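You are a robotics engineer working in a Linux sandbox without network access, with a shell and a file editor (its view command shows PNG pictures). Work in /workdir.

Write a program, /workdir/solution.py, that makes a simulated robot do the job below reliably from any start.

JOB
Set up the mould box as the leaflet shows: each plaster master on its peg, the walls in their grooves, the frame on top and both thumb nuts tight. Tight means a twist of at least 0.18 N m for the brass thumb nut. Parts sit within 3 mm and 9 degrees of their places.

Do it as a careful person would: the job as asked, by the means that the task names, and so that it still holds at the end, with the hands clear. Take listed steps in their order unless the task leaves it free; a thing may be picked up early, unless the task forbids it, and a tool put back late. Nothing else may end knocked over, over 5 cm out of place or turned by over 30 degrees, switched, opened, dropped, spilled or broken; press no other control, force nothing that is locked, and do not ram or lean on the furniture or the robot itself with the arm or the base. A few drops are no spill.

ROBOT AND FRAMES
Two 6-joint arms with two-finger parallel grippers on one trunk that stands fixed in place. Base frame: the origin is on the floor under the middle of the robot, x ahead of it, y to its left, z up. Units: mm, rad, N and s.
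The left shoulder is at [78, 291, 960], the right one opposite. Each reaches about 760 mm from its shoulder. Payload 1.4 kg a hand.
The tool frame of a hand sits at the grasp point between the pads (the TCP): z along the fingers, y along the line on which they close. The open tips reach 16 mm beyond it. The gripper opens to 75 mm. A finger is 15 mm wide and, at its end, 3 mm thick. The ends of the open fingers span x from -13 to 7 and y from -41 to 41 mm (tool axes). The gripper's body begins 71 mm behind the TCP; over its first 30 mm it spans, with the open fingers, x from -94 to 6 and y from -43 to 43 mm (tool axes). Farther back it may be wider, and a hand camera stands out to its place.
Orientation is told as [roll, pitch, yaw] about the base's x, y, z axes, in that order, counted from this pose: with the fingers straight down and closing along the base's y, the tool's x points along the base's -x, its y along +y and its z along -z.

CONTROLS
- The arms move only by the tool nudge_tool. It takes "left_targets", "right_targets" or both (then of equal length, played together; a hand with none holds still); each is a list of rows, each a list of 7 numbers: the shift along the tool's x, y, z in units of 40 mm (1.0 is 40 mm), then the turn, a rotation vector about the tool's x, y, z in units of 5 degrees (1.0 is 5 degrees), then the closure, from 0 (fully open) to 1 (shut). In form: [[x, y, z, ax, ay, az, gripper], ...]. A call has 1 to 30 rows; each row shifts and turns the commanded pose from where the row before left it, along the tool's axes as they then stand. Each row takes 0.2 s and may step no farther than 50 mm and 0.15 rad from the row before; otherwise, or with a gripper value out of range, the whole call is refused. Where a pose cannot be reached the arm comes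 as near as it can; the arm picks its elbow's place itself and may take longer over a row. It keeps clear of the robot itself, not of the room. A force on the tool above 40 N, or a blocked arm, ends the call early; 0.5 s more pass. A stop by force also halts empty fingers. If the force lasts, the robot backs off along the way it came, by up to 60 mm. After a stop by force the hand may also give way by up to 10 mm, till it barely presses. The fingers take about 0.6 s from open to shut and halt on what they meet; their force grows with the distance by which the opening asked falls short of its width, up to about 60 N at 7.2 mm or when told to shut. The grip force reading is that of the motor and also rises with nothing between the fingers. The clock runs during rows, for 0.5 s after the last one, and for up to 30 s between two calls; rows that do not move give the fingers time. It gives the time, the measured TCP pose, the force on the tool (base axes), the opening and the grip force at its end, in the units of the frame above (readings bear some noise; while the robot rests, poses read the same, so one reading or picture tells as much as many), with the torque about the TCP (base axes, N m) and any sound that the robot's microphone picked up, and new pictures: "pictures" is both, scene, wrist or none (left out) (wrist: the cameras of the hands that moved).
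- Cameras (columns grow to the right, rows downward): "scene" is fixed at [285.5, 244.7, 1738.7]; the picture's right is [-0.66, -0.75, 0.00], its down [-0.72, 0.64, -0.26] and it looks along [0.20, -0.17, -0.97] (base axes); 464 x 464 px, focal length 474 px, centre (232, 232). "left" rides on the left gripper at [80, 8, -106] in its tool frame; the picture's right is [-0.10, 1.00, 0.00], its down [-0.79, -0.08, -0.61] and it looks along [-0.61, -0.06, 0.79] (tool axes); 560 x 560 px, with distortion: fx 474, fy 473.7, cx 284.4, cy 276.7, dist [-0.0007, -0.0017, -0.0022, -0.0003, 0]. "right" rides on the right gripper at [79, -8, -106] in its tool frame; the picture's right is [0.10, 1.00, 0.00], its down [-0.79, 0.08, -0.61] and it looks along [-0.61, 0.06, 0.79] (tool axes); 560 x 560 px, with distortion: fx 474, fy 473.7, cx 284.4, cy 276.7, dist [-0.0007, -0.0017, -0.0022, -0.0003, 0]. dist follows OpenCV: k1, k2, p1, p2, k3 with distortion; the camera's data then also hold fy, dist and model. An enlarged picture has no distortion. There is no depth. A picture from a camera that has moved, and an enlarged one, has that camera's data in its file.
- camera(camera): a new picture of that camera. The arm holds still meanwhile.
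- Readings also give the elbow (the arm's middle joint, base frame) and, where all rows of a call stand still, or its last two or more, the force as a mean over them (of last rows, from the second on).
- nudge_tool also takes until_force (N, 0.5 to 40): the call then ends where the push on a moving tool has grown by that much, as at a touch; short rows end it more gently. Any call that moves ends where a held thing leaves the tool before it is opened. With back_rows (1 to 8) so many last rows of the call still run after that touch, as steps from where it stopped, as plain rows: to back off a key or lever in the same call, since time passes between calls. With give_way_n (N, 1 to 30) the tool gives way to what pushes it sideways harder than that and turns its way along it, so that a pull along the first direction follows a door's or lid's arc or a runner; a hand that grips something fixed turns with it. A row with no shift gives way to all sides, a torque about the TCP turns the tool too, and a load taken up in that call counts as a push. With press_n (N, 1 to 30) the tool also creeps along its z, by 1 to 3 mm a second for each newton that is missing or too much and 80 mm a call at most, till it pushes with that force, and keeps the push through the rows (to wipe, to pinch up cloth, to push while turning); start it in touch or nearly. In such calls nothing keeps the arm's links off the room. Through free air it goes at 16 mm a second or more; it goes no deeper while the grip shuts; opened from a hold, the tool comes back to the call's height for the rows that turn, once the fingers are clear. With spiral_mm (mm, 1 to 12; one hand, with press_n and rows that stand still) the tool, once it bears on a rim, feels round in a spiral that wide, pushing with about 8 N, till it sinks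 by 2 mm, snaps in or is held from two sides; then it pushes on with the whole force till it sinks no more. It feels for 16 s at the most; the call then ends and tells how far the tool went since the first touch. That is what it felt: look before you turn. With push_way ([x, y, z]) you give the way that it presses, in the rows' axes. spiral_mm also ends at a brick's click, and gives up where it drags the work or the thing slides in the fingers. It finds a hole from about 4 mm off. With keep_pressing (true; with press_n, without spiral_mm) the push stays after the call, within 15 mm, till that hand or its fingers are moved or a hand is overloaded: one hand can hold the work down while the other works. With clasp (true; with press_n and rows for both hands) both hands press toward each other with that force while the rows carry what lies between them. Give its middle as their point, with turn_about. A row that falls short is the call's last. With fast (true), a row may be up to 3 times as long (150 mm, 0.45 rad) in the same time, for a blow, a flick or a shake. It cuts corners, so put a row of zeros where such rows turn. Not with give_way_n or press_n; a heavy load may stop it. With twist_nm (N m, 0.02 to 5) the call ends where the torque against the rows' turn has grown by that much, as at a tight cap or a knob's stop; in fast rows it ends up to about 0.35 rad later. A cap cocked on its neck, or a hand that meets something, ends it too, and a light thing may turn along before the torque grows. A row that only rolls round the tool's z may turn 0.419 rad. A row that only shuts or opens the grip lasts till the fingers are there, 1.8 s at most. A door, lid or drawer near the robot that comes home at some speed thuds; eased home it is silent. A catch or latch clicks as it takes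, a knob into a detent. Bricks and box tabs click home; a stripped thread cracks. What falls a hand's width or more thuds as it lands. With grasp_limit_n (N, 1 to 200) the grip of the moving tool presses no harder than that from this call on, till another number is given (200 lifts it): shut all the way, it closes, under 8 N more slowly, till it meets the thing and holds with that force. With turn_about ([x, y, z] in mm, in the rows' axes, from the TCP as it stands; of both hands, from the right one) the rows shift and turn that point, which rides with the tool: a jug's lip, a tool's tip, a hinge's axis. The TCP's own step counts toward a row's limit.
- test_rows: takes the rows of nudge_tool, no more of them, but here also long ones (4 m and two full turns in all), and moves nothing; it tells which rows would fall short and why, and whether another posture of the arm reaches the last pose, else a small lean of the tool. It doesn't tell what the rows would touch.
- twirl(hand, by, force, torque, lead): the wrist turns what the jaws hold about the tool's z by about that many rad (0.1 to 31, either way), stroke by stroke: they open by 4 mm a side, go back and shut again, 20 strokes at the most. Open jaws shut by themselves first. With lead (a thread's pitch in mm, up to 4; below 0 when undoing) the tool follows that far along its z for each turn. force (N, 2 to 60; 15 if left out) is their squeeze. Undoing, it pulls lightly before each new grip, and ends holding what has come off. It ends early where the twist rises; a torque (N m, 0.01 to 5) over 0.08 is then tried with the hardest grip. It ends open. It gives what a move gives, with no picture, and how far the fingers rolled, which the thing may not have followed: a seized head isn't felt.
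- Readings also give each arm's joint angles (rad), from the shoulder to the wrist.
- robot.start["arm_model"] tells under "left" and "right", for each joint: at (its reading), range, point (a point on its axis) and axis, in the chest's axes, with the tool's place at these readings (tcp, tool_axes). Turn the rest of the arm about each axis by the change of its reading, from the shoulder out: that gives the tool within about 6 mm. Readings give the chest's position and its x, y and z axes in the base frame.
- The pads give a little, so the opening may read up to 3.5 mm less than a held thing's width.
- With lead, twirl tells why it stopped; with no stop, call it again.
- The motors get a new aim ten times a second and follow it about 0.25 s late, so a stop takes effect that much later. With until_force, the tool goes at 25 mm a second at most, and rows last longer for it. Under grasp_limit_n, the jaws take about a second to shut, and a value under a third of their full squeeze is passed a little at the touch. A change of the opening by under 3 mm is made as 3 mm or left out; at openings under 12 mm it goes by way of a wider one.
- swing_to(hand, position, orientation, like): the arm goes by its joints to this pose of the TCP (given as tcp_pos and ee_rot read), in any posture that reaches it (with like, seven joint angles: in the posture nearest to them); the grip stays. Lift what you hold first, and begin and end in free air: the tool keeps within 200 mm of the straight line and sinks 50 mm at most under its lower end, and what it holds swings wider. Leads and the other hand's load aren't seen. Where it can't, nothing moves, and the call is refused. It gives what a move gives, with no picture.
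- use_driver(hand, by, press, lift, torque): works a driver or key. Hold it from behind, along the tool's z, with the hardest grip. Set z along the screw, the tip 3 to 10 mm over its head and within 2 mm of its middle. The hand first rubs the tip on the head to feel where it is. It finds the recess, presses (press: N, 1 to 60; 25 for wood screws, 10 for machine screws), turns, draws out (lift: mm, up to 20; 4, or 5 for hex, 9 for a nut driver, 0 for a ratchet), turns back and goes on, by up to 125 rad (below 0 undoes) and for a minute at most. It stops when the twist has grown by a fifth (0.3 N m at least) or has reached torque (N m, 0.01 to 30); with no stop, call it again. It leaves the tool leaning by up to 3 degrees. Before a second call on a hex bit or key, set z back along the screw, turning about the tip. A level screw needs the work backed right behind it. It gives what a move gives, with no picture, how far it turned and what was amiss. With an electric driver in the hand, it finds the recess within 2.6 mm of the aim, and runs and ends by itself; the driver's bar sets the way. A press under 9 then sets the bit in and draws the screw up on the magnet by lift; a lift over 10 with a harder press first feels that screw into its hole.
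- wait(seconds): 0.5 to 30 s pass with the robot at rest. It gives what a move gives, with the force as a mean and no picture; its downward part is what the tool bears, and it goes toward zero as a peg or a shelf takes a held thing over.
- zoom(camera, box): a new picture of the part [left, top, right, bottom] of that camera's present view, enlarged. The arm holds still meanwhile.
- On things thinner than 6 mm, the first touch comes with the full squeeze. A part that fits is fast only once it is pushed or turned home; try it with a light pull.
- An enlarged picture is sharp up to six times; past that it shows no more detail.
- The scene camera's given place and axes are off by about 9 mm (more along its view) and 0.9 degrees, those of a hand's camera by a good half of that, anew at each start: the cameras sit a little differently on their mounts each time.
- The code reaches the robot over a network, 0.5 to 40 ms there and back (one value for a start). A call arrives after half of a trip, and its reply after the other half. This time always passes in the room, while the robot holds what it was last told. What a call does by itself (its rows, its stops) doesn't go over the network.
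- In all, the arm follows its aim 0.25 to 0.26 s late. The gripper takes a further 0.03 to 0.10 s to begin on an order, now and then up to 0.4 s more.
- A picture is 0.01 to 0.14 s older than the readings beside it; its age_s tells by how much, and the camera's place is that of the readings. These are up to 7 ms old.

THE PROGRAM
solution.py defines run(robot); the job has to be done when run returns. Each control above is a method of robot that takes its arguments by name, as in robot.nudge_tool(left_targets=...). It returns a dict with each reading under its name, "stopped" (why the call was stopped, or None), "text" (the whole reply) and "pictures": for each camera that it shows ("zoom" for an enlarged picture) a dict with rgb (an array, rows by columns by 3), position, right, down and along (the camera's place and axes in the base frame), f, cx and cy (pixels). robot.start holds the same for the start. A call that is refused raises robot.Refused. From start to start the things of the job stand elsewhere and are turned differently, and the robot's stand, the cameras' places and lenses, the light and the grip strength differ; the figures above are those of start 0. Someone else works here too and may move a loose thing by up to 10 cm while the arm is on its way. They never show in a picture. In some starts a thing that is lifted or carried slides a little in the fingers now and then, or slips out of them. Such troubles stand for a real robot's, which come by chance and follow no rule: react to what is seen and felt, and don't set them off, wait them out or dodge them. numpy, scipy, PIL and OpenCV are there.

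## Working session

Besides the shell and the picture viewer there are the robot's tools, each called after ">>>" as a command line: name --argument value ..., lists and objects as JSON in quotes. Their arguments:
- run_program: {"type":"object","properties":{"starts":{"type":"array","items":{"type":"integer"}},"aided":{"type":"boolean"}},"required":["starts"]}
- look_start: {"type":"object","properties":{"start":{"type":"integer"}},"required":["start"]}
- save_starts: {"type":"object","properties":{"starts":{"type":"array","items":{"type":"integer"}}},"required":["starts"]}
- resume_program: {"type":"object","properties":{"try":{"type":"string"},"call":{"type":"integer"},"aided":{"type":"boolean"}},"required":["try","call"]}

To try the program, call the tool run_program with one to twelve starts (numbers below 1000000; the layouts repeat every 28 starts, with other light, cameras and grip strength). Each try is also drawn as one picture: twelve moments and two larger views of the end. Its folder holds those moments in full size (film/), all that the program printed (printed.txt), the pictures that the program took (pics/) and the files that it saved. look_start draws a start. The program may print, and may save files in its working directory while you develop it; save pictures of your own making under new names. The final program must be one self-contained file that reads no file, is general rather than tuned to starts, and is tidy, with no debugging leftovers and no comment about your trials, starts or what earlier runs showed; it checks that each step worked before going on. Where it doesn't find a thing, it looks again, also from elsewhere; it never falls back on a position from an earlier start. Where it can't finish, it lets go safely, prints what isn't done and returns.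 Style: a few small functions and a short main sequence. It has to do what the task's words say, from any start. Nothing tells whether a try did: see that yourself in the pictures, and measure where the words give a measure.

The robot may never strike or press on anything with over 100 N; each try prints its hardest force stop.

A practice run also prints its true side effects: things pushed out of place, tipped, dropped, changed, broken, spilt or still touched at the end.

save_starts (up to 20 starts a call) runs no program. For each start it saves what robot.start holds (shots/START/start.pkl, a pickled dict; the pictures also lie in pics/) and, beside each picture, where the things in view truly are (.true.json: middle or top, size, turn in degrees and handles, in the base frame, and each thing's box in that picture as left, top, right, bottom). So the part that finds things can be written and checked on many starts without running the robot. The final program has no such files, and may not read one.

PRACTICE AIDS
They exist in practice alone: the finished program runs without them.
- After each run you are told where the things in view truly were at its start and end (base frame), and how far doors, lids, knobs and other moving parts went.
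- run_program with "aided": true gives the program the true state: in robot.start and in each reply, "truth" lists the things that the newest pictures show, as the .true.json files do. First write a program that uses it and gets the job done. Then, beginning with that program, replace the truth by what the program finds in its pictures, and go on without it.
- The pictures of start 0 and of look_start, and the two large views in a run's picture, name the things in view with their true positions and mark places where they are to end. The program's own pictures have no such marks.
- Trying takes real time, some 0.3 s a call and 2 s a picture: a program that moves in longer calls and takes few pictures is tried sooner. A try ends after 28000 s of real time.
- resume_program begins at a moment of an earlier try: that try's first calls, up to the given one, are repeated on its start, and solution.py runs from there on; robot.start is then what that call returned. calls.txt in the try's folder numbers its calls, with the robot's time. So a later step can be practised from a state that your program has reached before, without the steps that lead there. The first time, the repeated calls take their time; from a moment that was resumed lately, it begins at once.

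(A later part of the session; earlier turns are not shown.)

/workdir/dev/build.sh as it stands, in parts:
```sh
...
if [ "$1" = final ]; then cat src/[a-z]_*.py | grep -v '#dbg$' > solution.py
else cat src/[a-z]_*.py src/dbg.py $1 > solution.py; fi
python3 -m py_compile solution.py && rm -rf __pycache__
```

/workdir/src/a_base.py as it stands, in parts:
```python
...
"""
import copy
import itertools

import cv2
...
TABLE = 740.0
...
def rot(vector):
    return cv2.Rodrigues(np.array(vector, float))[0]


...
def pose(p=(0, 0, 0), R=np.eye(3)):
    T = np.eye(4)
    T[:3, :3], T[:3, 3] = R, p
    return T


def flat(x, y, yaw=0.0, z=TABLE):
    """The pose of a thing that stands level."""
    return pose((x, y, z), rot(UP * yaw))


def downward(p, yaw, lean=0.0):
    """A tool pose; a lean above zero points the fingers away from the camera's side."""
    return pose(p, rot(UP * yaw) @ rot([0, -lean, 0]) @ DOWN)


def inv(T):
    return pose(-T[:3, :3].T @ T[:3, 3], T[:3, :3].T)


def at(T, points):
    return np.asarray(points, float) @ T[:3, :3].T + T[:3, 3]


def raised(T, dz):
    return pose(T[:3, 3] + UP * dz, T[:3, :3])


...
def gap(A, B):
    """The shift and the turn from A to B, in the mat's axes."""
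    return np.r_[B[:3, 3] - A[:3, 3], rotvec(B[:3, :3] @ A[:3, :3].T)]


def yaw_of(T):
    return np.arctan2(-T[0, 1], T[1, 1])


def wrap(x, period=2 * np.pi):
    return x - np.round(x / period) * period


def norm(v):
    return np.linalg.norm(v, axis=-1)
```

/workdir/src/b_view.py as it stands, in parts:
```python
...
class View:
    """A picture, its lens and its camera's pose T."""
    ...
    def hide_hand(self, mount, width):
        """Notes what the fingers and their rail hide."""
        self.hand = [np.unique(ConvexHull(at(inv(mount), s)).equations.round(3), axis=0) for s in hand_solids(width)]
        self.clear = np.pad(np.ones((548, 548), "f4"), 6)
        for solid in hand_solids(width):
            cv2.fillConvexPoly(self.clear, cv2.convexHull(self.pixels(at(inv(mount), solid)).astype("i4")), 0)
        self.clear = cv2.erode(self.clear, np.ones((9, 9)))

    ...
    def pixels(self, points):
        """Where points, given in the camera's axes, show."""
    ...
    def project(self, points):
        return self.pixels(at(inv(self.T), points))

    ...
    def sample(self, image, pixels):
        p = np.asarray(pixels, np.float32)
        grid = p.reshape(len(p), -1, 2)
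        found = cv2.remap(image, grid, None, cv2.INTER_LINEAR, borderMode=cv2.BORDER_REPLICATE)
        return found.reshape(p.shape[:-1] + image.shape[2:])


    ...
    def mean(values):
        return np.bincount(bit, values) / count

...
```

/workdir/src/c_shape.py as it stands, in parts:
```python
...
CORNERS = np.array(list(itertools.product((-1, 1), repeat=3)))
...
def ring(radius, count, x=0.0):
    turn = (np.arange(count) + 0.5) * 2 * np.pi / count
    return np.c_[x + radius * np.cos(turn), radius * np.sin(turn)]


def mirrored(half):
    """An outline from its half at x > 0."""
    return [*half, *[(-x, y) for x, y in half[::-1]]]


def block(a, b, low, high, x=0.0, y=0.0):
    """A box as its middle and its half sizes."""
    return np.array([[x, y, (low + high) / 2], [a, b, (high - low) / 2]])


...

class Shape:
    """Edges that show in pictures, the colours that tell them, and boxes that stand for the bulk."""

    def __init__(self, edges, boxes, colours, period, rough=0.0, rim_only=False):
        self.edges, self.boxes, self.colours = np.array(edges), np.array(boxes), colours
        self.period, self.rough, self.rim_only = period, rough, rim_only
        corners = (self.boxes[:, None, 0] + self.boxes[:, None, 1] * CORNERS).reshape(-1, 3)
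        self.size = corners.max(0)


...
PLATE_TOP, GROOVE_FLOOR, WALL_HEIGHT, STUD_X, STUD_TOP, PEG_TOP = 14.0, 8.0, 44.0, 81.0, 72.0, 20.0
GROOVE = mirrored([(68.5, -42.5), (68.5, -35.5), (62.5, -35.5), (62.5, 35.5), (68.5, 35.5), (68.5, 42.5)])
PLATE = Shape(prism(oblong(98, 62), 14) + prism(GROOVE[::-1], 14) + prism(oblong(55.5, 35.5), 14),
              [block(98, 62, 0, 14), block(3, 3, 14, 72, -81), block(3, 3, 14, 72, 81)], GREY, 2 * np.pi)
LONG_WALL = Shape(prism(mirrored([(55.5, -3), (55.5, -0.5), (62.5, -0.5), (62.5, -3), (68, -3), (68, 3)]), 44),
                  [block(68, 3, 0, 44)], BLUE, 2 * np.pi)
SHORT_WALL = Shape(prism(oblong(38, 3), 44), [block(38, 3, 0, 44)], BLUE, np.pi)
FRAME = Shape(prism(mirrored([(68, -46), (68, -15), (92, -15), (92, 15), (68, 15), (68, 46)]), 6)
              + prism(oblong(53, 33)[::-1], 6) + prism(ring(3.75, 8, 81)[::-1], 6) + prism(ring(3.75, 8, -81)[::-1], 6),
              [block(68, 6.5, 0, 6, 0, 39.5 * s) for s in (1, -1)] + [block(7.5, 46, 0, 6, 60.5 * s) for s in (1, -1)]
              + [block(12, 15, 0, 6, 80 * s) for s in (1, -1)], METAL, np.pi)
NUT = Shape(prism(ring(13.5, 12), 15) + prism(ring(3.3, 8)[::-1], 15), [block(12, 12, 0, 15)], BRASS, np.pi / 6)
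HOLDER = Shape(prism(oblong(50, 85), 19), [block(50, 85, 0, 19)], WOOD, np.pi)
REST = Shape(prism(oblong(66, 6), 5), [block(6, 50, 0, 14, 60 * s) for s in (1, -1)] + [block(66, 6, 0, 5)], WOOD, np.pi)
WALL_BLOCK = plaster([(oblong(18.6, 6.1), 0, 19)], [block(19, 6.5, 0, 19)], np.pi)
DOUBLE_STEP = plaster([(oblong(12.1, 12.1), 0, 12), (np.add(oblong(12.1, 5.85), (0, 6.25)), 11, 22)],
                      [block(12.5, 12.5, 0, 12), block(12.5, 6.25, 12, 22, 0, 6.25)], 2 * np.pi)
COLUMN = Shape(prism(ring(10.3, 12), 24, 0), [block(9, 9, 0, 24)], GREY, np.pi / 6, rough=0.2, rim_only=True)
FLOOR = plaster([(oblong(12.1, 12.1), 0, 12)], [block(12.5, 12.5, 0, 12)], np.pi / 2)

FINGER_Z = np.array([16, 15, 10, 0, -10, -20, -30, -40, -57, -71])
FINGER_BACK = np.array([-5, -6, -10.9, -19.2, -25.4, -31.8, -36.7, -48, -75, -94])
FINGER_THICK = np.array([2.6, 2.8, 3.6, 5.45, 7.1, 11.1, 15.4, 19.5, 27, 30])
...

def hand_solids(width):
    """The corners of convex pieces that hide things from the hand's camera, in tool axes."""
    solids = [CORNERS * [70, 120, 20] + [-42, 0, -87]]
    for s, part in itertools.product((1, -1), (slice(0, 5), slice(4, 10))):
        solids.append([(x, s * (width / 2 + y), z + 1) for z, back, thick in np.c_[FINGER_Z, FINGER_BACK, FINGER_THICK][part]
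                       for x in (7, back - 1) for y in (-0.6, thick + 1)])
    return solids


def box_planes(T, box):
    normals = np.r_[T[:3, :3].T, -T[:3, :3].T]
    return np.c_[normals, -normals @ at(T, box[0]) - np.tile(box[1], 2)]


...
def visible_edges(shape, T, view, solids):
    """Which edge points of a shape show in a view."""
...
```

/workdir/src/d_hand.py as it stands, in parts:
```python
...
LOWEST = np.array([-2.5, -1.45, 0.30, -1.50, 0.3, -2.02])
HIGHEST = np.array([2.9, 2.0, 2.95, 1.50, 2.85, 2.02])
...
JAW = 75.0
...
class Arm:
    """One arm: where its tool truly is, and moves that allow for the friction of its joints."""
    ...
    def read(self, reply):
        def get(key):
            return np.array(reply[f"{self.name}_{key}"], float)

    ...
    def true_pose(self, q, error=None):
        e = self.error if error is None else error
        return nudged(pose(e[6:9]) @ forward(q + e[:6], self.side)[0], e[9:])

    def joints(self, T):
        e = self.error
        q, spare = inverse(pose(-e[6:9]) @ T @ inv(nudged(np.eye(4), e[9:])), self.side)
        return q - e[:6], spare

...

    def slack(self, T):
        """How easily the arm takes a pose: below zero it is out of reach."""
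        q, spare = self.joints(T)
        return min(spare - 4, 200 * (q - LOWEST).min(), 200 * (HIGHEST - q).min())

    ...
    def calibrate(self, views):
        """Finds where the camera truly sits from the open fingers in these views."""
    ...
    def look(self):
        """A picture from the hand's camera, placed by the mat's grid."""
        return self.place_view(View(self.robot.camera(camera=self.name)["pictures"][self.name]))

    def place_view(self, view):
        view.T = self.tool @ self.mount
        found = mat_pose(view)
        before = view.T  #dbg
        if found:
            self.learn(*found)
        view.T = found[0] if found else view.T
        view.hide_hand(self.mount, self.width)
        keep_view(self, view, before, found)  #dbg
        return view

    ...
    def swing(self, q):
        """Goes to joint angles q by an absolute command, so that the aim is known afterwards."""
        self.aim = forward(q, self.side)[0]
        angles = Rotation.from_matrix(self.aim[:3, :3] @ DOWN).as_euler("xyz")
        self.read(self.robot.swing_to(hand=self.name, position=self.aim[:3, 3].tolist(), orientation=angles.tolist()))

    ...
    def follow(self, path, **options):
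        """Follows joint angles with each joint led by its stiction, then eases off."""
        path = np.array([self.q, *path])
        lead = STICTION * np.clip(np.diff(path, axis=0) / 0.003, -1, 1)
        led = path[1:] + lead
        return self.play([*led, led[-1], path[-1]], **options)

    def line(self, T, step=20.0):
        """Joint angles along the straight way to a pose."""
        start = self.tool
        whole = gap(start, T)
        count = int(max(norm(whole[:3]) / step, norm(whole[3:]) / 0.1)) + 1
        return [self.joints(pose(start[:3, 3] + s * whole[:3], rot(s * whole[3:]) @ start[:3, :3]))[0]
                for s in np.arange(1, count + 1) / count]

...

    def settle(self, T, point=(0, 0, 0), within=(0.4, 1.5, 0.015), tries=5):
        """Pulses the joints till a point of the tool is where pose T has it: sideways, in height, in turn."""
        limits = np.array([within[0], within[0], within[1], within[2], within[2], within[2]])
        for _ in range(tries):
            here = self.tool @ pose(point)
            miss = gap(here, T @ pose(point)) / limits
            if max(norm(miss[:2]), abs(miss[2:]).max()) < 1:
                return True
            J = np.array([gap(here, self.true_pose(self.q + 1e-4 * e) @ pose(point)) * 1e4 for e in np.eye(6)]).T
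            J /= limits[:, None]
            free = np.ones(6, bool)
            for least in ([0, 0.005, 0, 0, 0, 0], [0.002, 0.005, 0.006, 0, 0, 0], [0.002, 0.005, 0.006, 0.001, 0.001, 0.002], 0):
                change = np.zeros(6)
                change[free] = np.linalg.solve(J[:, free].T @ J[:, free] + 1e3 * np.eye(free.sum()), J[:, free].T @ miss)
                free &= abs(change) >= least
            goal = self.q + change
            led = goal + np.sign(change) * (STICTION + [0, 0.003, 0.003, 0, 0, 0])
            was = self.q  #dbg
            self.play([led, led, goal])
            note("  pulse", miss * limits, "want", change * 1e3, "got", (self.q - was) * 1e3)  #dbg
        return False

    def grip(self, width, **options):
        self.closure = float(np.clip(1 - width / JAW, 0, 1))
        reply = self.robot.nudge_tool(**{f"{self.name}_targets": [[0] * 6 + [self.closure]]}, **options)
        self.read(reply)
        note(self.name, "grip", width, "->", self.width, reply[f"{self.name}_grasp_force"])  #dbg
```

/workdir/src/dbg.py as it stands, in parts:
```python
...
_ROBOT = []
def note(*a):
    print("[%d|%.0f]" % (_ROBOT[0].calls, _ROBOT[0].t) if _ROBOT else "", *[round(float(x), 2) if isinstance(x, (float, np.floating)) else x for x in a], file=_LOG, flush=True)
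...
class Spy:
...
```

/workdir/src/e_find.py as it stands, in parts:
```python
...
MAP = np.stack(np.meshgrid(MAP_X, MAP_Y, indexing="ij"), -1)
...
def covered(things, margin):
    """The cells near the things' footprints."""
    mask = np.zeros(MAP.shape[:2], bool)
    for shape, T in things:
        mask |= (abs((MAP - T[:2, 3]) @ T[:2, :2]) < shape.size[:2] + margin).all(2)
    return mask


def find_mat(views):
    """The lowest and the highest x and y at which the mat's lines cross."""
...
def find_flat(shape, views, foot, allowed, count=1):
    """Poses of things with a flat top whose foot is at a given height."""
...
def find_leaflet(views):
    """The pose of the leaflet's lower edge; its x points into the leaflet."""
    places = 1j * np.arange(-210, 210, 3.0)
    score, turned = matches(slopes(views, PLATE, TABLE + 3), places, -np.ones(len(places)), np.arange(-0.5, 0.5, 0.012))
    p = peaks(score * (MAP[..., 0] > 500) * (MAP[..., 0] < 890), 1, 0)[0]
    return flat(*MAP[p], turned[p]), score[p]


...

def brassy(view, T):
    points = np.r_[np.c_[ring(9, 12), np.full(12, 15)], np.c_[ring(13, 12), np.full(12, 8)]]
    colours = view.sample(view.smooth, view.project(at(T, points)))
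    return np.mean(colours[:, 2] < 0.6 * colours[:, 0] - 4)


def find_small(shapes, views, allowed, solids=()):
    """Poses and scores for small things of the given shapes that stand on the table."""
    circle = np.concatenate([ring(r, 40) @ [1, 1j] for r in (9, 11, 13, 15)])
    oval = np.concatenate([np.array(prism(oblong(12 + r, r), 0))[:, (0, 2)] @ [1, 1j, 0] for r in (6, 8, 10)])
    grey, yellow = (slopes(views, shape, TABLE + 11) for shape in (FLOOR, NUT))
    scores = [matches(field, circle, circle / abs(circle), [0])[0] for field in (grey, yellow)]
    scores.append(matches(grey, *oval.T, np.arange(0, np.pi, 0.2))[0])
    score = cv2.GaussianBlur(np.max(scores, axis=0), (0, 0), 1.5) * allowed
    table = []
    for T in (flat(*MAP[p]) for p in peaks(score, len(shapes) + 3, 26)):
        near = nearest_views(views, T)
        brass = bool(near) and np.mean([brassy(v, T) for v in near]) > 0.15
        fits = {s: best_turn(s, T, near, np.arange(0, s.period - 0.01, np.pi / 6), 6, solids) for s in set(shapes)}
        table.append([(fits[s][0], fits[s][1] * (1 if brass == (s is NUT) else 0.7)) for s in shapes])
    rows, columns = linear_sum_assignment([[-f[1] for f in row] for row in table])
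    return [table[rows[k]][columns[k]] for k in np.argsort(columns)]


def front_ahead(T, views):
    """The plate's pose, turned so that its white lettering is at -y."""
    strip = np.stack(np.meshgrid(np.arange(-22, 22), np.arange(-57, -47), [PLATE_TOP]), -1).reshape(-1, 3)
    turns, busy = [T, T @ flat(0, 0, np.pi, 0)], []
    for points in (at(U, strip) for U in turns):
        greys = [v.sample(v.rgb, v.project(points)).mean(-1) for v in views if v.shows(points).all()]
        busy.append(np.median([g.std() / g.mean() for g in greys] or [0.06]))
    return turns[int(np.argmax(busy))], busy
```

View /workdir/v/a.png

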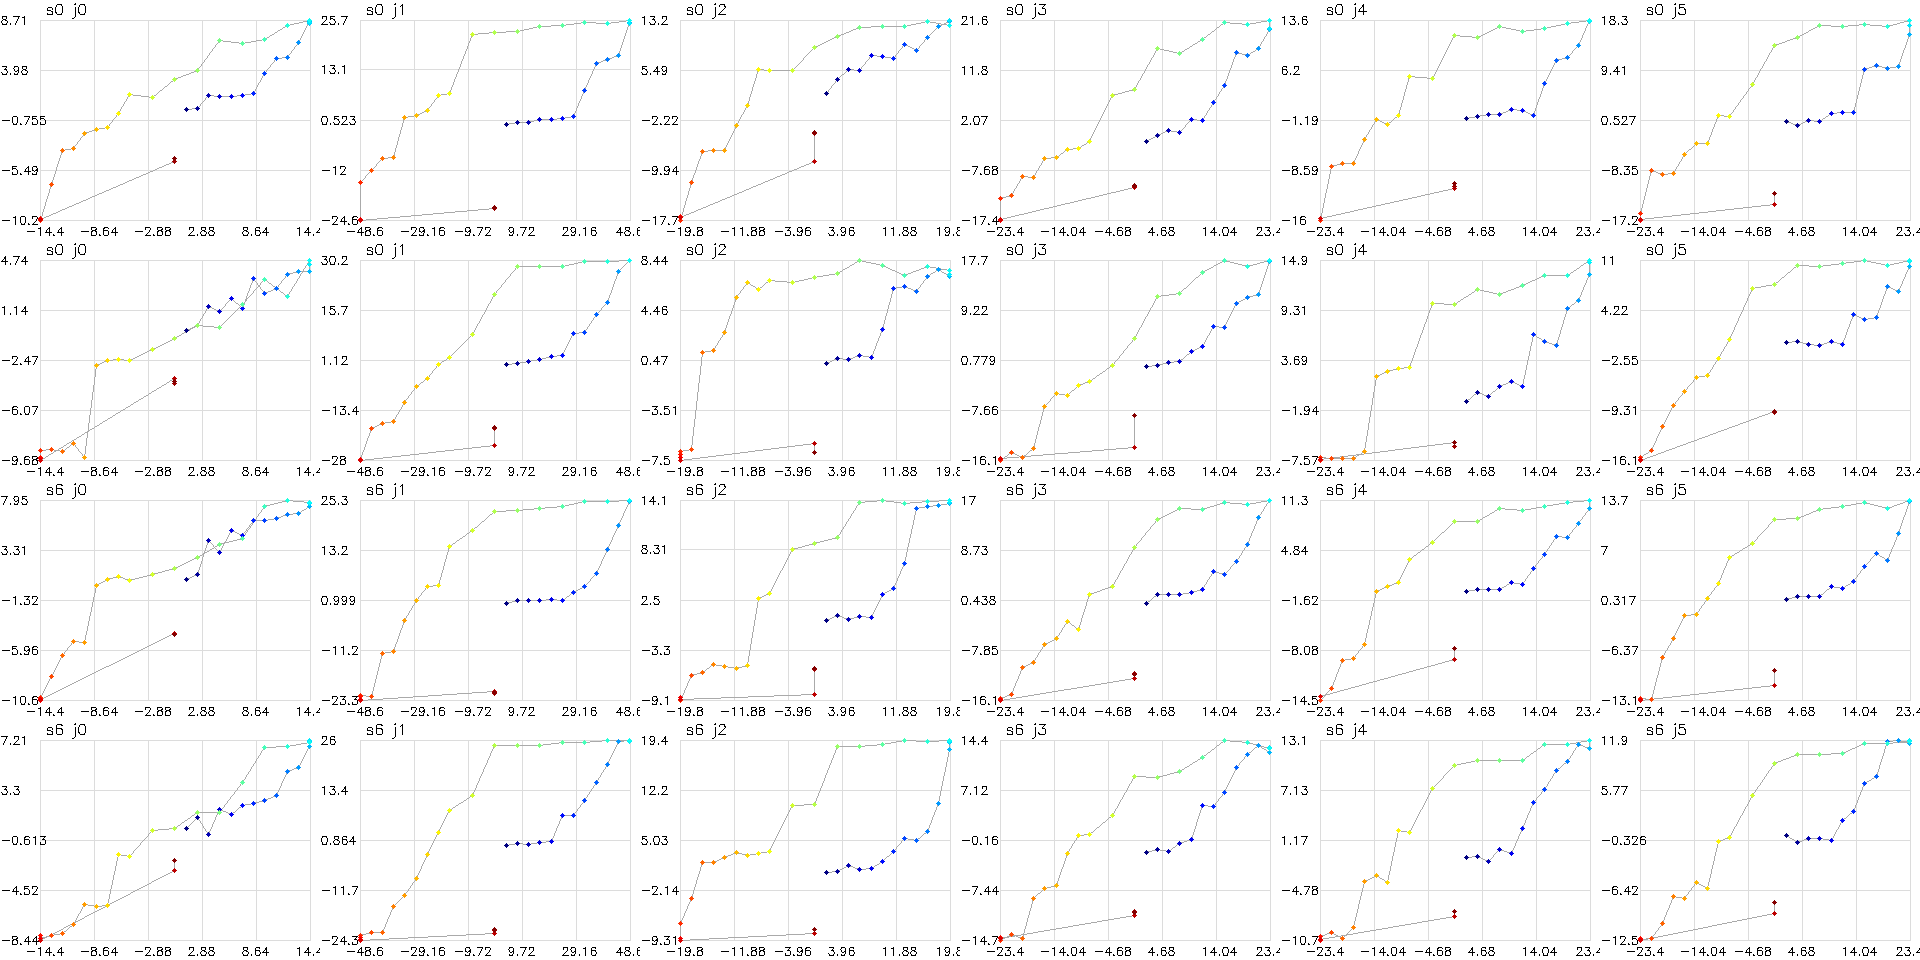

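```bash
cd /workdir; python3 - <<'EOF'
p='src/d_hand.py';s=open(p).read()
s=s.replace("""        view.T = found[0] if found else view.T
""","""        view.T = self.tool @ self.mount
""")
s=s.replace("""    def slack(self, T):""","""    T = tool

    def slack(self, T):""")
s=s.replace("""    def grip(self, width, **options):""","""    def grip(self, width, **options):""")
open(p,'w').write(s)
p='src/e_find.py';s=open(p).read()
a=s.index('def brassy');b=s.index('def find_small')
s=s[:a]+'''def tints(views, T):
    """Which shares of a small thing's face look yellow and blue."""
    points = at(T, np.r_[np.c_[ring(9, 12), np.full(12, 15)], np.c_[ring(13, 12), np.full(12, 8)]])
    red, _, blue = np.concatenate([v.sample(v.smooth, v.project(points)) for v in views] + [np.zeros((1, 3))]).T
    return np.mean(blue < 0.6 * red - 4), np.mean(red < 0.6 * blue - 4)


'''+s[b:]
s=s.replace("""        brass = bool(near) and np.mean([brassy(v, T) for v in near]) > 0.15
""","""        yellow, blue = tints(near, T)
""").replace("(1 if brass == (s is NUT) else 0.7)","(1 - blue) * (1 if (yellow > 0.15) == (s is NUT) else 0.7)")
open(p,'w').write(s)
p='src/c_shape.py';s=open(p).read()
s=s.replace("""        self.size = corners.max(0)
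""","""        self.size, self.skin = corners.max(0), np.concatenate([skin(box) for box in self.boxes])
""")
s=s.replace('''class Shape:''','''def skin(box, step=5.0):
    """Points on the top and the sides of a box."""
    axes = [np.linspace(-1, 1, int(2 * half / step) + 2) for half in box[1]]
    points = np.stack(np.meshgrid(*axes), -1).reshape(-1, 3)
    return box[0] + box[1] * points[(abs(points[:, :2]).max(1) == 1) | (points[:, 2] == 1)]


class Shape:''')
s=s.replace('''def hand_solids(width):
    """The corners of convex pieces that hide things from the hand's camera, in tool axes."""
    solids = [CORNERS * [70, 120, 20] + [-42, 0, -87]]
    for s, part in itertools.product((1, -1), (slice(0, 5), slice(4, 10))):
        solids.append([(x, s * (width / 2 + y), z + 1) for z, back, thick in np.c_[FINGER_Z, FINGER_BACK, FINGER_THICK][part]
                       for x in (7, back - 1) for y in (-0.6, thick + 1)])
    return solids
''','''def finger_solids(width, margin=0.0):
    """The corners of convex pieces that make up the fingers, in tool axes."""
    levels = np.c_[FINGER_Z + margin, FINGER_BACK - margin, FINGER_THICK + margin]
    return [np.array([(x, s * (width / 2 + y), z) for z, back, thick in levels[part]
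                      for x in (6 + margin, back) for y in (-0.6 * margin, thick)])
            for s in (1, -1) for part in (slice(0, 5), slice(4, 10))]


def hull_planes(corners):
    return np.unique(ConvexHull(corners).equations.round(4), axis=0)
''')
open(p,'w').write(s)
p='src/b_view.py';s=open(p).read()
s=s.replace("""        self.hand = [np.unique(ConvexHull(at(inv(mount), s)).equations.round(3), axis=0) for s in hand_solids(width)]
""","""        solids = [at(inv(mount), s) for s in [CORNERS * [70, 120, 20] + [-42, 0, -87], *finger_solids(width, 1)]]
        self.hand = [hull_planes(solid) for solid in solids]
""").replace("""        for solid in hand_solids(width):
            cv2.fillConvexPoly(self.clear, cv2.convexHull(self.pixels(at(inv(mount), solid)).astype("i4")), 0)""","""        for solid in solids:
            cv2.fillConvexPoly(self.clear, cv2.convexHull(self.pixels(solid).astype("i4")), 0)""")
open(p,'w').write(s)
EOF
cat > src/f_bench.py <<'EOF'
# ---------------------------------------------------------------- the bench

PALM = [CORNERS * [50, 45, 15] + [-44, 0, -86], CORNERS * [55, 60, 70] + [-40, 0, -171],
        np.array([(x, y, z) for x, z in ((0, -100), (60, -90), (97, -92), (112, -111), (85, -140), (0, -140)) for y in (-32, 32)])]
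TRUNK = skin(block(10, 200, 760, 1100, 110), 15)
LEAFLET = np.array([(193 * s, y, 265 * s) for s in np.linspace(0, 1, 30) for y in np.linspace(-214, 214, 37)]
                   + [(193 * s, y, z) for s in np.linspace(0, 1, 14) for z in np.arange(0, 265 * s, 15) for y in (-214, 214)])
ROOM = 565.0
SURVEY = [(260, 110, 990, -1.5, 0), (340, 220, 1020, -1.2, 0.2), (340, 330, 990, -1.2, 0.2), (420, 165, 1020, 0, 0.2),
          (520, 165, 990, 0, 0.4), (520, 385, 990, 0, 0.4), (420, 385, 990, 0.8, 0.2), (260, 275, 990, 1.5, 0),
          (280, 385, 990, 0.4, 0)]


class Thing:
    """A thing that rides on its base: another thing, a hand, or None for the table."""

    def __init__(self, name, shape, T, base=None):
        self.name, self.shape = name, shape
        self.put(T, base)

    def put(self, T, base=None):
        self.base, self.local = base, inv(base.T) @ T if base else T

    @property
    def T(self):
        return self.base.T @ self.local if self.base else self.local


@functools.lru_cache(maxsize=None)
def hand_planes(width):
    return [(hull_planes(s), s.min(0), s.max(0)) for s in PALM + finger_solids(width)]


def clearance(points, T, width, load=None, enough=25.0):
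    """The room between the hand at pose T, with a load given as shape and place in the hand, and all around it."""
    palm = at(T, np.concatenate(PALM))
    room = min(enough, palm[:, 2].min() - TABLE, ROOM - abs(palm[:, 1]).max())
    local = at(inv(T), points)
    for planes, low, high in hand_planes(round(width)):
        near = local[((local > low - room) & (local < high + room)).all(1)]
        room = (near @ planes[:, :3].T + planes[:, 3]).max(1).min(initial=room)
    if load:
        local = at(inv(load[1]), local)
        for middle, half in load[0].boxes:
            room = (abs(local - middle) - half).max(1).min(initial=room)
    return room


class Bench:
    """The arms and what is known of the things on the table."""

    def __init__(self, robot):
        self.arms = self.left, self.right = Arm(robot, "left"), Arm(robot, "right")
        self.things, self.fixed, self.mat = [], TRUNK, None
        for arm in self.arms:
            arm.error[6:8] = self.left.error[6:8]
            arm.place_view(View(robot.start["pictures"][arm.name]))
            arm.swing(arm.q)

    def other(self, arm):
        return self.right if arm is self.left else self.left

    def all_of(self, *shapes):
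        return [t for t in self.things if t.shape in shapes]

    def load(self, arm):
        return next((t for t in self.things if t.base is arm), None)

    def points(self, *without):
        """Points on all that a hand must keep clear of."""
        return np.concatenate([self.fixed] + [at(t.T, t.shape.skin) for t in self.things if t not in without])

    def solids(self, *without):
        return [box_planes(t.T, box) for t in self.things if t not in without for box in t.shape.boxes]

    def park(self, arm):
        home = downward((240, 380 * arm.side, 960), 0)
        if norm(gap(arm.tool, home)[:3]) > 30:
            self.carry(arm, home)

    def carry(self, arm, T):
        """Takes the hand to pose T over everything, no higher than it must."""
        load = self.load(arm)
        points, start = self.points(load), arm.tool
        load = load and (load.shape, load.local)
        for height in np.arange(min(start[2, 3], T[2, 3]), 1000, 12):
            ends = [raised(U, max(height - U[2, 3], 0)) for U in (start, T)]
            poses = [arm.true_pose(q) for q in arm.arc(ends[1], ends[0], fine=3)]
            rooms = [clearance(points, U, arm.width, load) for U in [ends[0], *poses]]
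            if min(rooms) >= (min(14, rooms[0] - 2, rooms[-1] - 2) if min(rooms[0], rooms[-1]) > 8 else 14):
                break
        note(arm.name, "carry", start[:3, 3], T[:3, 3], "height", height, "room", min(rooms))  #dbg
        path = (arm.line(ends[0]) if height > start[2, 3] else []) + arm.arc(ends[1], ends[0])
        arm.follow(path + (arm.line(T, ends[1]) if height > T[2, 3] else []))

    def look_round(self, arm):
        """Pictures of this arm's half of the table."""
        self.park(self.other(arm))
        arm.grip(JAW)
        views = []
        for x, y, z, yaw, lean in SURVEY:
            self.carry(arm, downward((x, y * arm.side, z), yaw * arm.side, lean))
            views.append(arm.look())
        arm.calibrate(views)
        return views

    def free_cells(self, *without):
        """Where on the map a thing may stand that hasn't been found."""
        cells = ((MAP > self.mat[0] - 8) & (MAP < self.mat[1] + [100, 8])).all(2)
        cells &= (abs((MAP - self.leaflet[:2, 3]) @ self.leaflet[:2, :2] - [200, 0]) > [205, 225]).any(2)
        return cells & ~covered([(t.shape, t.T) for t in self.things if t not in without], 6)

    def survey(self):
        """Finds everything."""
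        views = self.look_round(self.left) + self.look_round(self.right)
        self.things, self.mat, self.leaflet = [], find_mat(views), find_leaflet(views)
        self.fixed = np.r_[TRUNK, at(self.leaflet, LEAFLET)]
        self.plate = self.add("plate", PLATE, front_ahead(find_flat(PLATE, views, TABLE, self.free_cells())[0][0], views))
        frame = find_flat(FRAME, views, TABLE + REST_TOP, self.free_cells())[0][0]
        self.add("rest", REST, raised(frame, -REST_TOP))
        self.frame = self.add("frame", FRAME, frame)
        walls = [self.add(name, shape, T) for name, shape in (("long wall", LONG_WALL), ("short wall", SHORT_WALL))
                 for T, _ in find_flat(shape, views, TABLE + SLOT_FLOOR, self.free_cells(), 2)]
        places = np.array([wall.T[:2, 3] for wall in walls])
        x, y = places[:2].sum(0) - places[2:].sum(0)
        self.holder = self.add("holder", HOLDER, flat(*places.mean(0), np.arctan2(-x, y)))
        for wall in walls:
            wall.put(wall.T @ flat(0, 0, np.pi * (wall.T[:3, 1] @ (x, y, 0) < 0), 0), self.holder)
        found = find_small([shape for _, shape in SMALL], views, self.free_cells(), self.solids())
        for (name, shape), (T, score) in zip(SMALL, found):
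            self.add(name, shape, T)
            note(name, T[:2, 3], np.degrees(yaw_of(T)), score)  #dbg

    def add(self, name, shape, T):
        self.things.append(Thing(name, shape, T))
        return self.things[-1]
EOF
python3 - <<'EOF'
import os;os.chdir('/workdir')
p='src/a_base.py';s=open(p).read()
s=s.replace("import copy\n","import copy\nimport functools\n")
open(p,'w').write(s)
p='src/c_shape.py';s=open(p).read()
s=s.replace("GROOVE = mirrored(","REST_TOP, SLOT_FLOOR = 14.0, 5.0\nGROOVE = mirrored(")
s=s.replace("\nFINGER_Z =","""SMALL = [("wall block", WALL_BLOCK), ("double step", DOUBLE_STEP), ("column", COLUMN), ("floor square", FLOOR),
         ("thumb nut", NUT), ("thumb nut", NUT)]

FINGER_Z =""",1)
open(p,'w').write(s)
p='src/e_find.py';s=open(p).read()
s=s.replace("    return flat(*MAP[p], turned[p]), score[p]","    return flat(*MAP[p], turned[p])").replace("return turns[int(np.argmax(busy))], busy","return turns[int(np.argmax(busy))]")
open(p,'w').write(s)
p='src/d_hand.py';s=open(p).read()
a=s.index('    def line(');b=s.index('    def settle(')
s=s[:a]+'''    def towards(self, T):
        """The joint angles that come nearest to a pose."""
        return np.clip(self.joints(T)[0], LOWEST, HIGHEST)

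    def line(self, T, start=None, step=25.0):
        """Joint angles along the straight way to a pose."""
        start = self.tool if start is None else start
        whole = gap(start, T)
        count = int(max(norm(whole[:3]) / step, norm(whole[3:]) / 0.1)) + 1
        return [self.towards(pose(start[:3, 3] + s * whole[:3], rot(s * whole[3:]) @ start[:3, :3]))
                for s in np.arange(1, count + 1) / count]

    def arc(self, T, start, fine=1):
        """Joint angles along a sweep to a pose, with the height changing evenly."""
        first, last = self.towards(start), self.towards(T)
        count = int(fine * max(norm(gap(start, T)[:3]) / 38, abs(last - first).max() / 0.125)) + 1
        path = []
        for s in np.r_[np.arange(1, count) / count, 1 - 0.25 / count, 1]:
            between = self.true_pose(first + s * (last - first))
            between[2, 3] = start[2, 3] + s * (T[2, 3] - start[2, 3])
            path.append(self.towards(between))
        return path

    def go(self, T, step=25.0):
        done = self.follow(self.line(T, step=step))
        note(self.name, "go", T[:3, 3], "miss", gap(self.tool, T)[:3], (self.q - self.joints(T)[0]) * 1e3)  #dbg
        return done

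'''+s[b:]
open(p,'w').write(s)
p='src/dbg.py';s=open(p).read()
s+='''
import os, sys
def save(b, name):
    shapes = {id(v): k for k, v in globals().items() if isinstance(v, Shape)}
    ref = lambda o: None if o is None else o.name if isinstance(o, Arm) else b.things.index(o)
    st = dict(arms=[{k: v for k, v in a.__dict__.items() if k != "robot"} for a in b.arms],
              things=[(t.name, shapes[id(t.shape)], t.local, ref(t.base), {k: v for k, v in t.__dict__.items() if k not in ("name", "shape", "local", "base")}) for t in b.things],
              rest={k: v for k, v in b.__dict__.items() if isinstance(v, np.ndarray)}, named={k: b.things.index(v) for k, v in b.__dict__.items() if isinstance(v, Thing)}, calls=_ROBOT[0].calls)
    pickle.dump(st, open(f"ck_{_ROBOT[0].calls}.pkl", "wb")); note("CHECKPOINT", name)
def restore(robot, path):
    st = pickle.load(open(path, "rb")); b = Bench.__new__(Bench); b.arms = []
    for d in st["arms"]:
        a = Arm.__new__(Arm); a.__dict__.update(d); a.robot = robot; b.arms.append(a)
    b.arms = b.left, b.right = tuple(b.arms); b.__dict__.update(st["rest"])
    b.things = [Thing(n, globals()[s], T) for n, s, T, _, _ in st["things"]]
    for t, (*_, r, extra) in zip(b.things, st["things"]):
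        t.base = None if r is None else getattr(b, r) if isinstance(r, str) else b.things[r]; t.__dict__.update(extra)
    for k, i in st["named"].items(): setattr(b, k, b.things[i])
    if robot: robot.calls = st["calls"]
    return b
def show(view, items, solids=()):
    pickle.dump([([k for k, v in globals().items() if v is sh][0], T, visible_edges(sh, T, view, solids)) for sh, T in items], open(f"o{view.n:03d}_{len(os.listdir('.'))}.pkl", "wb"))
def versus(thing):
    key = {"plate": "plate", "long wall": "long mould", "short wall": "short mould", "column": "column", "frame": "clamping"}.get(thing.name, thing.name)
    c = [t for t in _ROBOT[0].truth or [] if key in t["name"] and "centre" in t]
    if not c: return "-"
    mid = at(thing.T, [0, 0, thing.shape.size[2] / 2]) - [-12.3, 15.3, 0]
    t = min(c, key=lambda t: norm(mid - t["centre"]))
    return "truth d=%s yaw %.0f tilt %s" % (np.round(mid - t["centre"], 1), np.degrees(wrap(yaw_of(thing.T) - np.radians(t.get("yaw", 0)), thing.shape.period)), t.get("tilt"))
'''
open(p,'w').write(s)
EOF
cat > dev/e8.py <<'EOF'
def run(robot):
    robot=Spy(robot);b=Bench(robot);b.survey()
    for t in b.things: note(t.name,t.T[:3,3],np.degrees(yaw_of(t.T)),versus(t))
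    b.park(b.right);save(b,'survey')
    try: note(os.getcwd(),len(open('/workdir/src/dbg.py').read()))
    except Exception as e: note(repr(e))
EOF
dev/build.sh dev/e8.py
```

```text
(no output)
```

>>> run_program --starts '[10,26,21,24]' --aided true

```text
start 10: the program ran to its end; ended at 78 s after 43 calls; force stops 0; side effects: none; picture: runs/014_start10/film.png
truly, at the start (base frame, mm): grooved mould plate middle [366.0, 143.0, 776.0], turned -146.0 degrees; wall block master middle [309.0, 325.0, 749.0], turned 121.0 degrees; double step master middle [364.0, 350.0, 751.0], turned 161.0 degrees; fluted column master middle [566.0, 110.0, 752.0], turned 65.0 degrees; floor square master middle [555.0, 49.0, 746.0], turned 152.0 degrees; long mould wall middle [550.0, 346.0, 767.0], turned -94.0 degrees; short mould wall middle [466.0, 351.0, 767.0], turned -94.0 degrees; long mould wall middle [508.0, 349.0, 767.0], turned -94.0 degrees; short mould wall middle [424.0, 354.0, 767.0], turned -94.0 degrees; clamping frame middle [488.0, -96.0, 757.0], turned -87.0 degrees; brass thumb nut middle [517.0, 204.0, 747.0], turned 96.0 degrees; brass thumb nut middle [396.0, -50.0, 747.0], turned 178.0 degrees; slotted parts holder middle [487.0, 350.0, 749.0], turned -94.0 degrees; ribbed parts rest middle [488.0, -96.0, 747.0], turned -87.0 degrees; leaflet middle [721.0, 73.0, 873.0], turned -91.0 degrees
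truly, at the end (base frame, mm): grooved mould plate middle [366.0, 143.0, 776.0], turned -146.0 degrees; wall block master middle [309.0, 325.0, 749.0], turned 121.0 degrees; double step master middle [364.0, 350.0, 751.0], turned 161.0 degrees; fluted column master middle [566.0, 110.0, 752.0], turned 65.0 degrees; floor square master middle [555.0, 49.0, 746.0], turned 152.0 degrees; long mould wall middle [550.0, 346.0, 767.0], turned -94.0 degrees; short mould wall middle [466.0, 351.0, 767.0], turned -94.0 degrees; long mould wall middle [508.0, 349.0, 767.0], turned -94.0 degrees; short mould wall middle [424.0, 354.0, 767.0], turned -94.0 degrees; clamping frame middle [488.0, -96.0, 757.0], turned -87.0 degrees; brass thumb nut middle [517.0, 204.0, 747.0], turned 96.0 degrees; brass thumb nut middle [396.0, -50.0, 747.0], turned 178.0 degrees; slotted parts holder middle [487.0, 350.0, 749.0], turned -94.0 degrees; ribbed parts rest middle [488.0, -96.0, 747.0], turned -87.0 degrees

start 26: the program ran to its end; ended at 82 s after 43 calls; force stops 0; side effects: none; picture: runs/014_start26/film.png
truly, at the start (base frame, mm): grooved mould plate middle [392.0, 133.0, 776.0], turned -157.0 degrees; wall block master middle [361.0, 365.0, 749.0], turned -132.0 degrees; double step master middle [340.0, 3.0, 751.0], turned 18.0 degrees; fluted column master middle [248.0, 39.0, 752.0], turned 74.0 degrees; floor square master middle [413.0, -88.0, 746.0], turned 4.0 degrees; long mould wall middle [564.0, 322.0, 767.0], turned -82.0 degrees; short mould wall middle [480.0, 310.0, 767.0], turned -82.0 degrees; long mould wall middle [522.0, 316.0, 767.0], turned -82.0 degrees; short mould wall middle [439.0, 304.0, 767.0], turned -82.0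 degrees; clamping frame middle [523.0, -140.0, 757.0], turned -76.0 degrees; brass thumb nut middle [335.0, -116.0, 747.0], turned -64.0 degrees; brass thumb nut middle [340.0, -189.0, 747.0], turned 108.0 degrees; ribbed parts rest middle [523.0, -140.0, 747.0], turned -76.0 degrees; slotted parts holder middle [501.0, 313.0, 749.0], turned -82.0 degrees
truly, at the end (base frame, mm): grooved mould plate middle [392.0, 133.0, 776.0], turned -157.0 degrees; wall block master middle [361.0, 365.0, 749.0], turned -132.0 degrees; double step master middle [340.0, 3.0, 751.0], turned 18.0 degrees; fluted column master middle [248.0, 39.0, 752.0], turned 74.0 degrees; floor square master middle [413.0, -88.0, 746.0], turned 4.0 degrees; long mould wall middle [564.0, 322.0, 767.0], turned -82.0 degrees; short mould wall middle [480.0, 310.0, 767.0], turned -82.0 degrees; long mould wall middle [522.0, 316.0, 767.0], turned -82.0 degrees; short mould wall middle [439.0, 304.0, 767.0], turned -82.0 degrees; clamping frame middle [523.0, -140.0, 757.0], turned -76.0 degrees; brass thumb nut middle [335.0, -116.0, 747.0], turned -64.0 degrees; brass thumb nut middle [340.0, -189.0, 747.0], turned 108.0 degrees; slotted parts holder middle [501.0, 313.0, 749.0], turned -82.0 degrees; ribbed parts rest middle [523.0, -140.0, 747.0], turned -76.0 degrees

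start 21: the program ran to its end; ended at 79 s after 43 calls; force stops 0; side effects: none; picture: runs/014_start21/film.png
truly, at the start (base frame, mm): grooved mould plate middle [311.0, 152.0, 776.0], turned -148.0 degrees; wall block master middle [237.0, 506.0, 749.0], turned -70.0 degrees; double step master middle [390.0, 541.0, 751.0], turned 20.0 degrees; fluted column master middle [485.0, 218.0, 752.0], turned 171.0 degrees; floor square master middle [272.0, -63.0, 746.0], turned -174.0 degrees; long mould wall middle [455.0, 375.0, 767.0], turned -102.0 degrees; short mould wall middle [373.0, 393.0, 767.0], turned -102.0 degrees; long mould wall middle [414.0, 384.0, 767.0], turned -102.0 degrees; short mould wall middle [332.0, 402.0, 767.0], turned -102.0 degrees; clamping frame middle [374.0, -124.0, 757.0], turned -84.0 degrees; brass thumb nut middle [459.0, 169.0, 747.0], turned -101.0 degrees; brass thumb nut middle [472.0, 35.0, 747.0], turned 5.0 degrees; slotted parts holder middle [394.0, 389.0, 749.0], turned -102.0 degrees; ribbed parts rest middle [374.0, -124.0, 747.0], turned -84.0 degrees
truly, at the end (base frame, mm): grooved mould plate middle [311.0, 152.0, 776.0], turned -148.0 degrees; wall block master middle [237.0, 506.0, 749.0], turned -70.0 degrees; double step master middle [390.0, 541.0, 751.0], turned 20.0 degrees; fluted column master middle [485.0, 218.0, 752.0], turned 171.0 degrees; floor square master middle [272.0, -63.0, 746.0], turned -174.0 degrees; long mould wall middle [455.0, 375.0, 767.0], turned -102.0 degrees; short mould wall middle [373.0, 393.0, 767.0], turned -102.0 degrees; long mould wall middle [414.0, 384.0, 767.0], turned -102.0 degrees; short mould wall middle [332.0, 402.0,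 767.0], turned -102.0 degrees; clamping frame middle [374.0, -124.0, 757.0], turned -84.0 degrees; brass thumb nut middle [459.0, 169.0, 747.0], turned -101.0 degrees; brass thumb nut middle [472.0, 35.0, 747.0], turned 5.0 degrees; slotted parts holder middle [394.0, 389.0, 749.0], turned -102.0 degrees; ribbed parts rest middle [374.0, -124.0, 747.0], turned -84.0 degrees

start 24: the program ran to its end; ended at 77 s after 43 calls; force stops 0; side effects: none; picture: runs/014_start24/film.png
truly, at the start (base frame, mm): grooved mould plate middle [420.0, 143.0, 776.0], turned 23.0 degrees; wall block master middle [213.0, 362.0, 749.0], turned 170.0 degrees; double step master middle [218.0, 268.0, 751.0], turned -128.0 degrees; fluted column master middle [567.0, -83.0, 752.0], turned 79.0 degrees; floor square master middle [228.0, 144.0, 746.0], turned -8.0 degrees; long mould wall middle [498.0, 424.0, 767.0], turned -83.0 degrees; short mould wall middle [414.0, 414.0, 767.0], turned -83.0 degrees; long mould wall middle [456.0, 419.0, 767.0], turned -83.0 degrees; short mould wall middle [373.0, 409.0, 767.0], turned -83.0 degrees; clamping frame middle [458.0, -103.0, 757.0], turned -86.0 degrees; brass thumb nut middle [265.0, 77.0, 747.0], turned 103.0 degrees; brass thumb nut middle [313.0, -14.0, 747.0], turned -35.0 degrees; ribbed parts rest middle [458.0, -103.0, 747.0], turned -86.0 degrees; slotted parts holder middle [435.0, 417.0, 749.0], turned -83.0 degrees; leaflet middle [673.0, 164.0, 873.0], turned -89.0 degrees
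truly, at the end (base frame, mm): grooved mould plate middle [420.0, 143.0, 776.0], turned 23.0 degrees; wall block master middle [213.0, 362.0, 749.0], turned 170.0 degrees; double step master middle [218.0, 268.0, 751.0], turned -128.0 degrees; fluted column master middle [567.0, -83.0, 752.0], turned 79.0 degrees; floor square master middle [228.0, 144.0, 746.0], turned -8.0 degrees; long mould wall middle [498.0, 424.0, 767.0], turned -83.0 degrees; short mould wall middle [414.0, 414.0, 767.0], turned -83.0 degrees; long mould wall middle [456.0, 419.0, 767.0], turned -83.0 degrees; short mould wall middle [373.0, 409.0, 767.0], turned -83.0 degrees; clamping frame middle [458.0, -103.0, 757.0], turned -86.0 degrees; brass thumb nut middle [265.0, 77.0, 747.0], turned 103.0 degrees; brass thumb nut middle [313.0, -14.0, 747.0], turned -35.0 degrees; slotted parts holder middle [435.0, 417.0, 749.0], turned -83.0 degrees; ribbed parts rest middle [458.0, -103.0, 747.0], turned -86.0 degrees
```

```bash
cd /workdir; for s in 10 21; do tail -22 runs/014_start$s/log.txt | cut -c1-170; done; for s in 24 26; do grep -E "truth" runs/014_start$s/log.txt | cut -d']' -f3- | tr '\n' ';'; echo; done; ls runs/014_start10 | grep ck
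```

```text
[42|61] double step [350.37 365.13] 160.87 0.79
[42|61] column [553.47 125.86] 0.81 0.78
[42|61] floor square [542.27  64.58] 63.12 0.79
[42|61] thumb nut [382.68 -34.51] 2.32 0.73
[42|61] thumb nut [502.69 220.45] -0.22 0.63
[42|61] plate [352.3  158.14 740.  ] -145.5 truth d=[-1.4 -0.2  0. ] yaw 1 tilt 0
[42|61] rest [474.8  -80.43 740.  ] 92.8 truth d=[-0.9  0.3  0. ] yaw -0 tilt 0
[42|61] frame [474.8  -80.43 754.  ] 92.8 truth d=[-0.9  0.3  0. ] yaw -0 tilt 0
[42|61] long wall [494.76 364.57 745.  ] -93.63 truth d=[-0.9  0.3  0. ] yaw 0 tilt 0
[42|61] long wall [536.69 361.79 745.  ] -93.6 truth d=[-1.   0.5  0. ] yaw 0 tilt 0
[42|61] short wall [452.84 367.29 745.  ] -93.51 truth d=[-0.9  1.   0. ] yaw 0 tilt 0
[42|61] short wall [410.97 369.91 745.  ] -93.54 truth d=[-0.7  0.6  0. ] yaw 0 tilt 0
[42|61] holder [473.81 365.89 740.  ] -93.7 truth d=[-0.9  0.6  0.5] yaw 0 tilt 0
[42|61] wall block [296.03 341.04 740.  ] 120.97 truth d=[-0.7  0.7  0.5] yaw -0 tilt 0
[42|61] double step [350.37 365.13 740.  ] 160.87 truth d=[-1.3 -0.2  0. ] yaw -0 tilt 0
[42|61] column [553.47 125.86 740.  ] 0.81 truth d=[-0.2  0.6  0. ] yaw -4 tilt 0
[42|61] floor square [542.27  64.58 740.  ] 63.12 truth d=[-0.4  0.3  0. ] yaw 1 tilt 0
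[42|61] thumb nut [382.68 -34.51 740.  ] 2.32 truth d=[-1.   0.2  0.5] yaw 4 tilt 0
[42|61] thumb nut [502.69 220.45 740.  ] -0.22 truth d=[-2.   1.2  0.5] yaw -6 tilt 0
[42|61] right carry [ 281.07 -382.73  991.58] [ 240. -380.  960.] height 960.0 room 25.0
[43|78] CHECKPOINT survey
[43|78] /workdir/runs/014_start10 4022
[42|64] double step [375.36 557.93] 20.12 0.88
[42|64] column [471.18 233.46] -1.3 0.66
[42|64] floor square [257.61 -46.61] 5.99 0.84
[42|64] thumb nut [444.44 186.91] 1.61 0.63
[42|64] thumb nut [457.18  52.42] -1.86 0.55
[42|64] plate [296.78 167.94 740.  ] -148.23 truth d=[-1.9  0.6  0. ] yaw -0 tilt 0
[42|64] rest [ 359.75 -107.34  740.  ] 95.94 truth d=[-2.   1.4  0. ] yaw -0 tilt 0
[42|64] frame [ 359.75 -107.34  754.  ] 95.94 truth d=[-2.   1.4  0. ] yaw -0 tilt 0
[42|64] long wall [440.89 391.96 745.  ] -102.27 truth d=[-1.8  1.7  0. ] yaw -0 tilt 0
[42|64] long wall [399.96 400.96 745.  ] -102.24 truth d=[-1.7  1.7  0. ] yaw -0 tilt 0
[42|64] short wall [358.96 410.08 745.  ] -102.26 truth d=[-1.7  1.8  0. ] yaw -0 tilt 0
[42|64] short wall [317.91 419.07 745.  ] -102.23 truth d=[-1.8  1.8  0. ] yaw -0 tilt 0
[42|64] holder [379.43 405.52 740.  ] -102.46 truth d=[-2.3  1.2  0.5] yaw -0 tilt 0
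[42|64] wall block [222.72 522.99 740.  ] 109.49 truth d=[-2.   1.7  0.5] yaw -1 tilt 0
[42|64] double step [375.36 557.93 740.  ] 20.12 truth d=[-2.3  1.6  0. ] yaw 0 tilt 0
[42|64] column [471.18 233.46 740.  ] -1.3 truth d=[-1.5  0.2  0. ] yaw 8 tilt 0
[42|64] floor square [257.61 -46.61 740.  ] 5.99 truth d=[-2.1  1.1  0. ] yaw -0 tilt 0
[42|64] thumb nut [444.44 186.91 740.  ] 1.61 truth d=[-2.3  2.6  0.5] yaw 13 tilt 0
[42|64] thumb nut [457.18  52.42 740.  ] -1.86 truth d=[-2.5  2.1  0.5] yaw -7 tilt 0
[42|64] right carry [ 276.15 -384.4   985.12] [ 240. -380.  960.] height 960.0 room 25.0
[43|79] CHECKPOINT survey
[43|79] /workdir/runs/014_start21 4022
 22.51 truth d=[-1.4  0.8  0. ] yaw -0 tilt 0; 94.34 truth d=[-1.9  1.1  0. ] yaw 0 tilt 0; 94.34 truth d=[-1.9  1.1  0. ] yaw 0 tilt 0; -82.85 truth d=[-1.9  1.1  0. ] yaw 0 tilt 0; -82.82 truth d=[-2.2  1.5  0. ] yaw 0 tilt 0; -82.79 truth d=[-1.6  1.   0. ] yaw 0 tilt 0; -82.81 truth d=[-2.2  0.7  0. ] yaw 0 tilt 0; -82.86 truth d=[-1.7  0.5  0.5] yaw 0 tilt 0; -10.78 truth d=[-2.1  1.2  0.5] yaw -1 tilt 0; -128.88 truth d=[-1.4  1.1  0. ] yaw -1 tilt 0; 4.77 truth d=[-1.3  1.2  0. ] yaw -14 tilt 0; 82.8 truth d=[-1.4  1.6  0. ] yaw 1 tilt 0; 1.71 truth d=[ 45.9 -89.7   0.5] yaw -11 tilt 0; -0.86 truth d=[-2.4  1.   0.5] yaw -14 tilt 0;
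 -157.08 truth d=[-1.4 -0.1  0. ] yaw -0 tilt 0; 104.11 truth d=[-1.1  0.8  0. ] yaw 0 tilt 0; 104.11 truth d=[-1.1  0.8  0. ] yaw 0 tilt 0; -81.91 truth d=[-1.   0.9  0. ] yaw 0 tilt 0; -81.89 truth d=[-1.2  0.4  0. ] yaw 0 tilt 0; -81.86 truth d=[-1.1  0.9  0. ] yaw 0 tilt 0; -82.0 truth d=[-0.5  0.9  0. ] yaw 0 tilt 0; -81.94 truth d=[-0.7  0.8  0.5] yaw 0 tilt 0; 47.75 truth d=[-0.5  0.4  0.5] yaw -0 tilt 0; 17.03 truth d=[-1.3  0.6  0. ] yaw -1 tilt 0; 0.09 truth d=[ 0.3 -0.   0. ] yaw -14 tilt 0; 0.75 truth d=[  3.8 -72.9   0.5] yaw 5 tilt 0; 2.89 truth d=[-1.6  0.4  0.5] yaw 7 tilt 0;
ck_43.pkl
```

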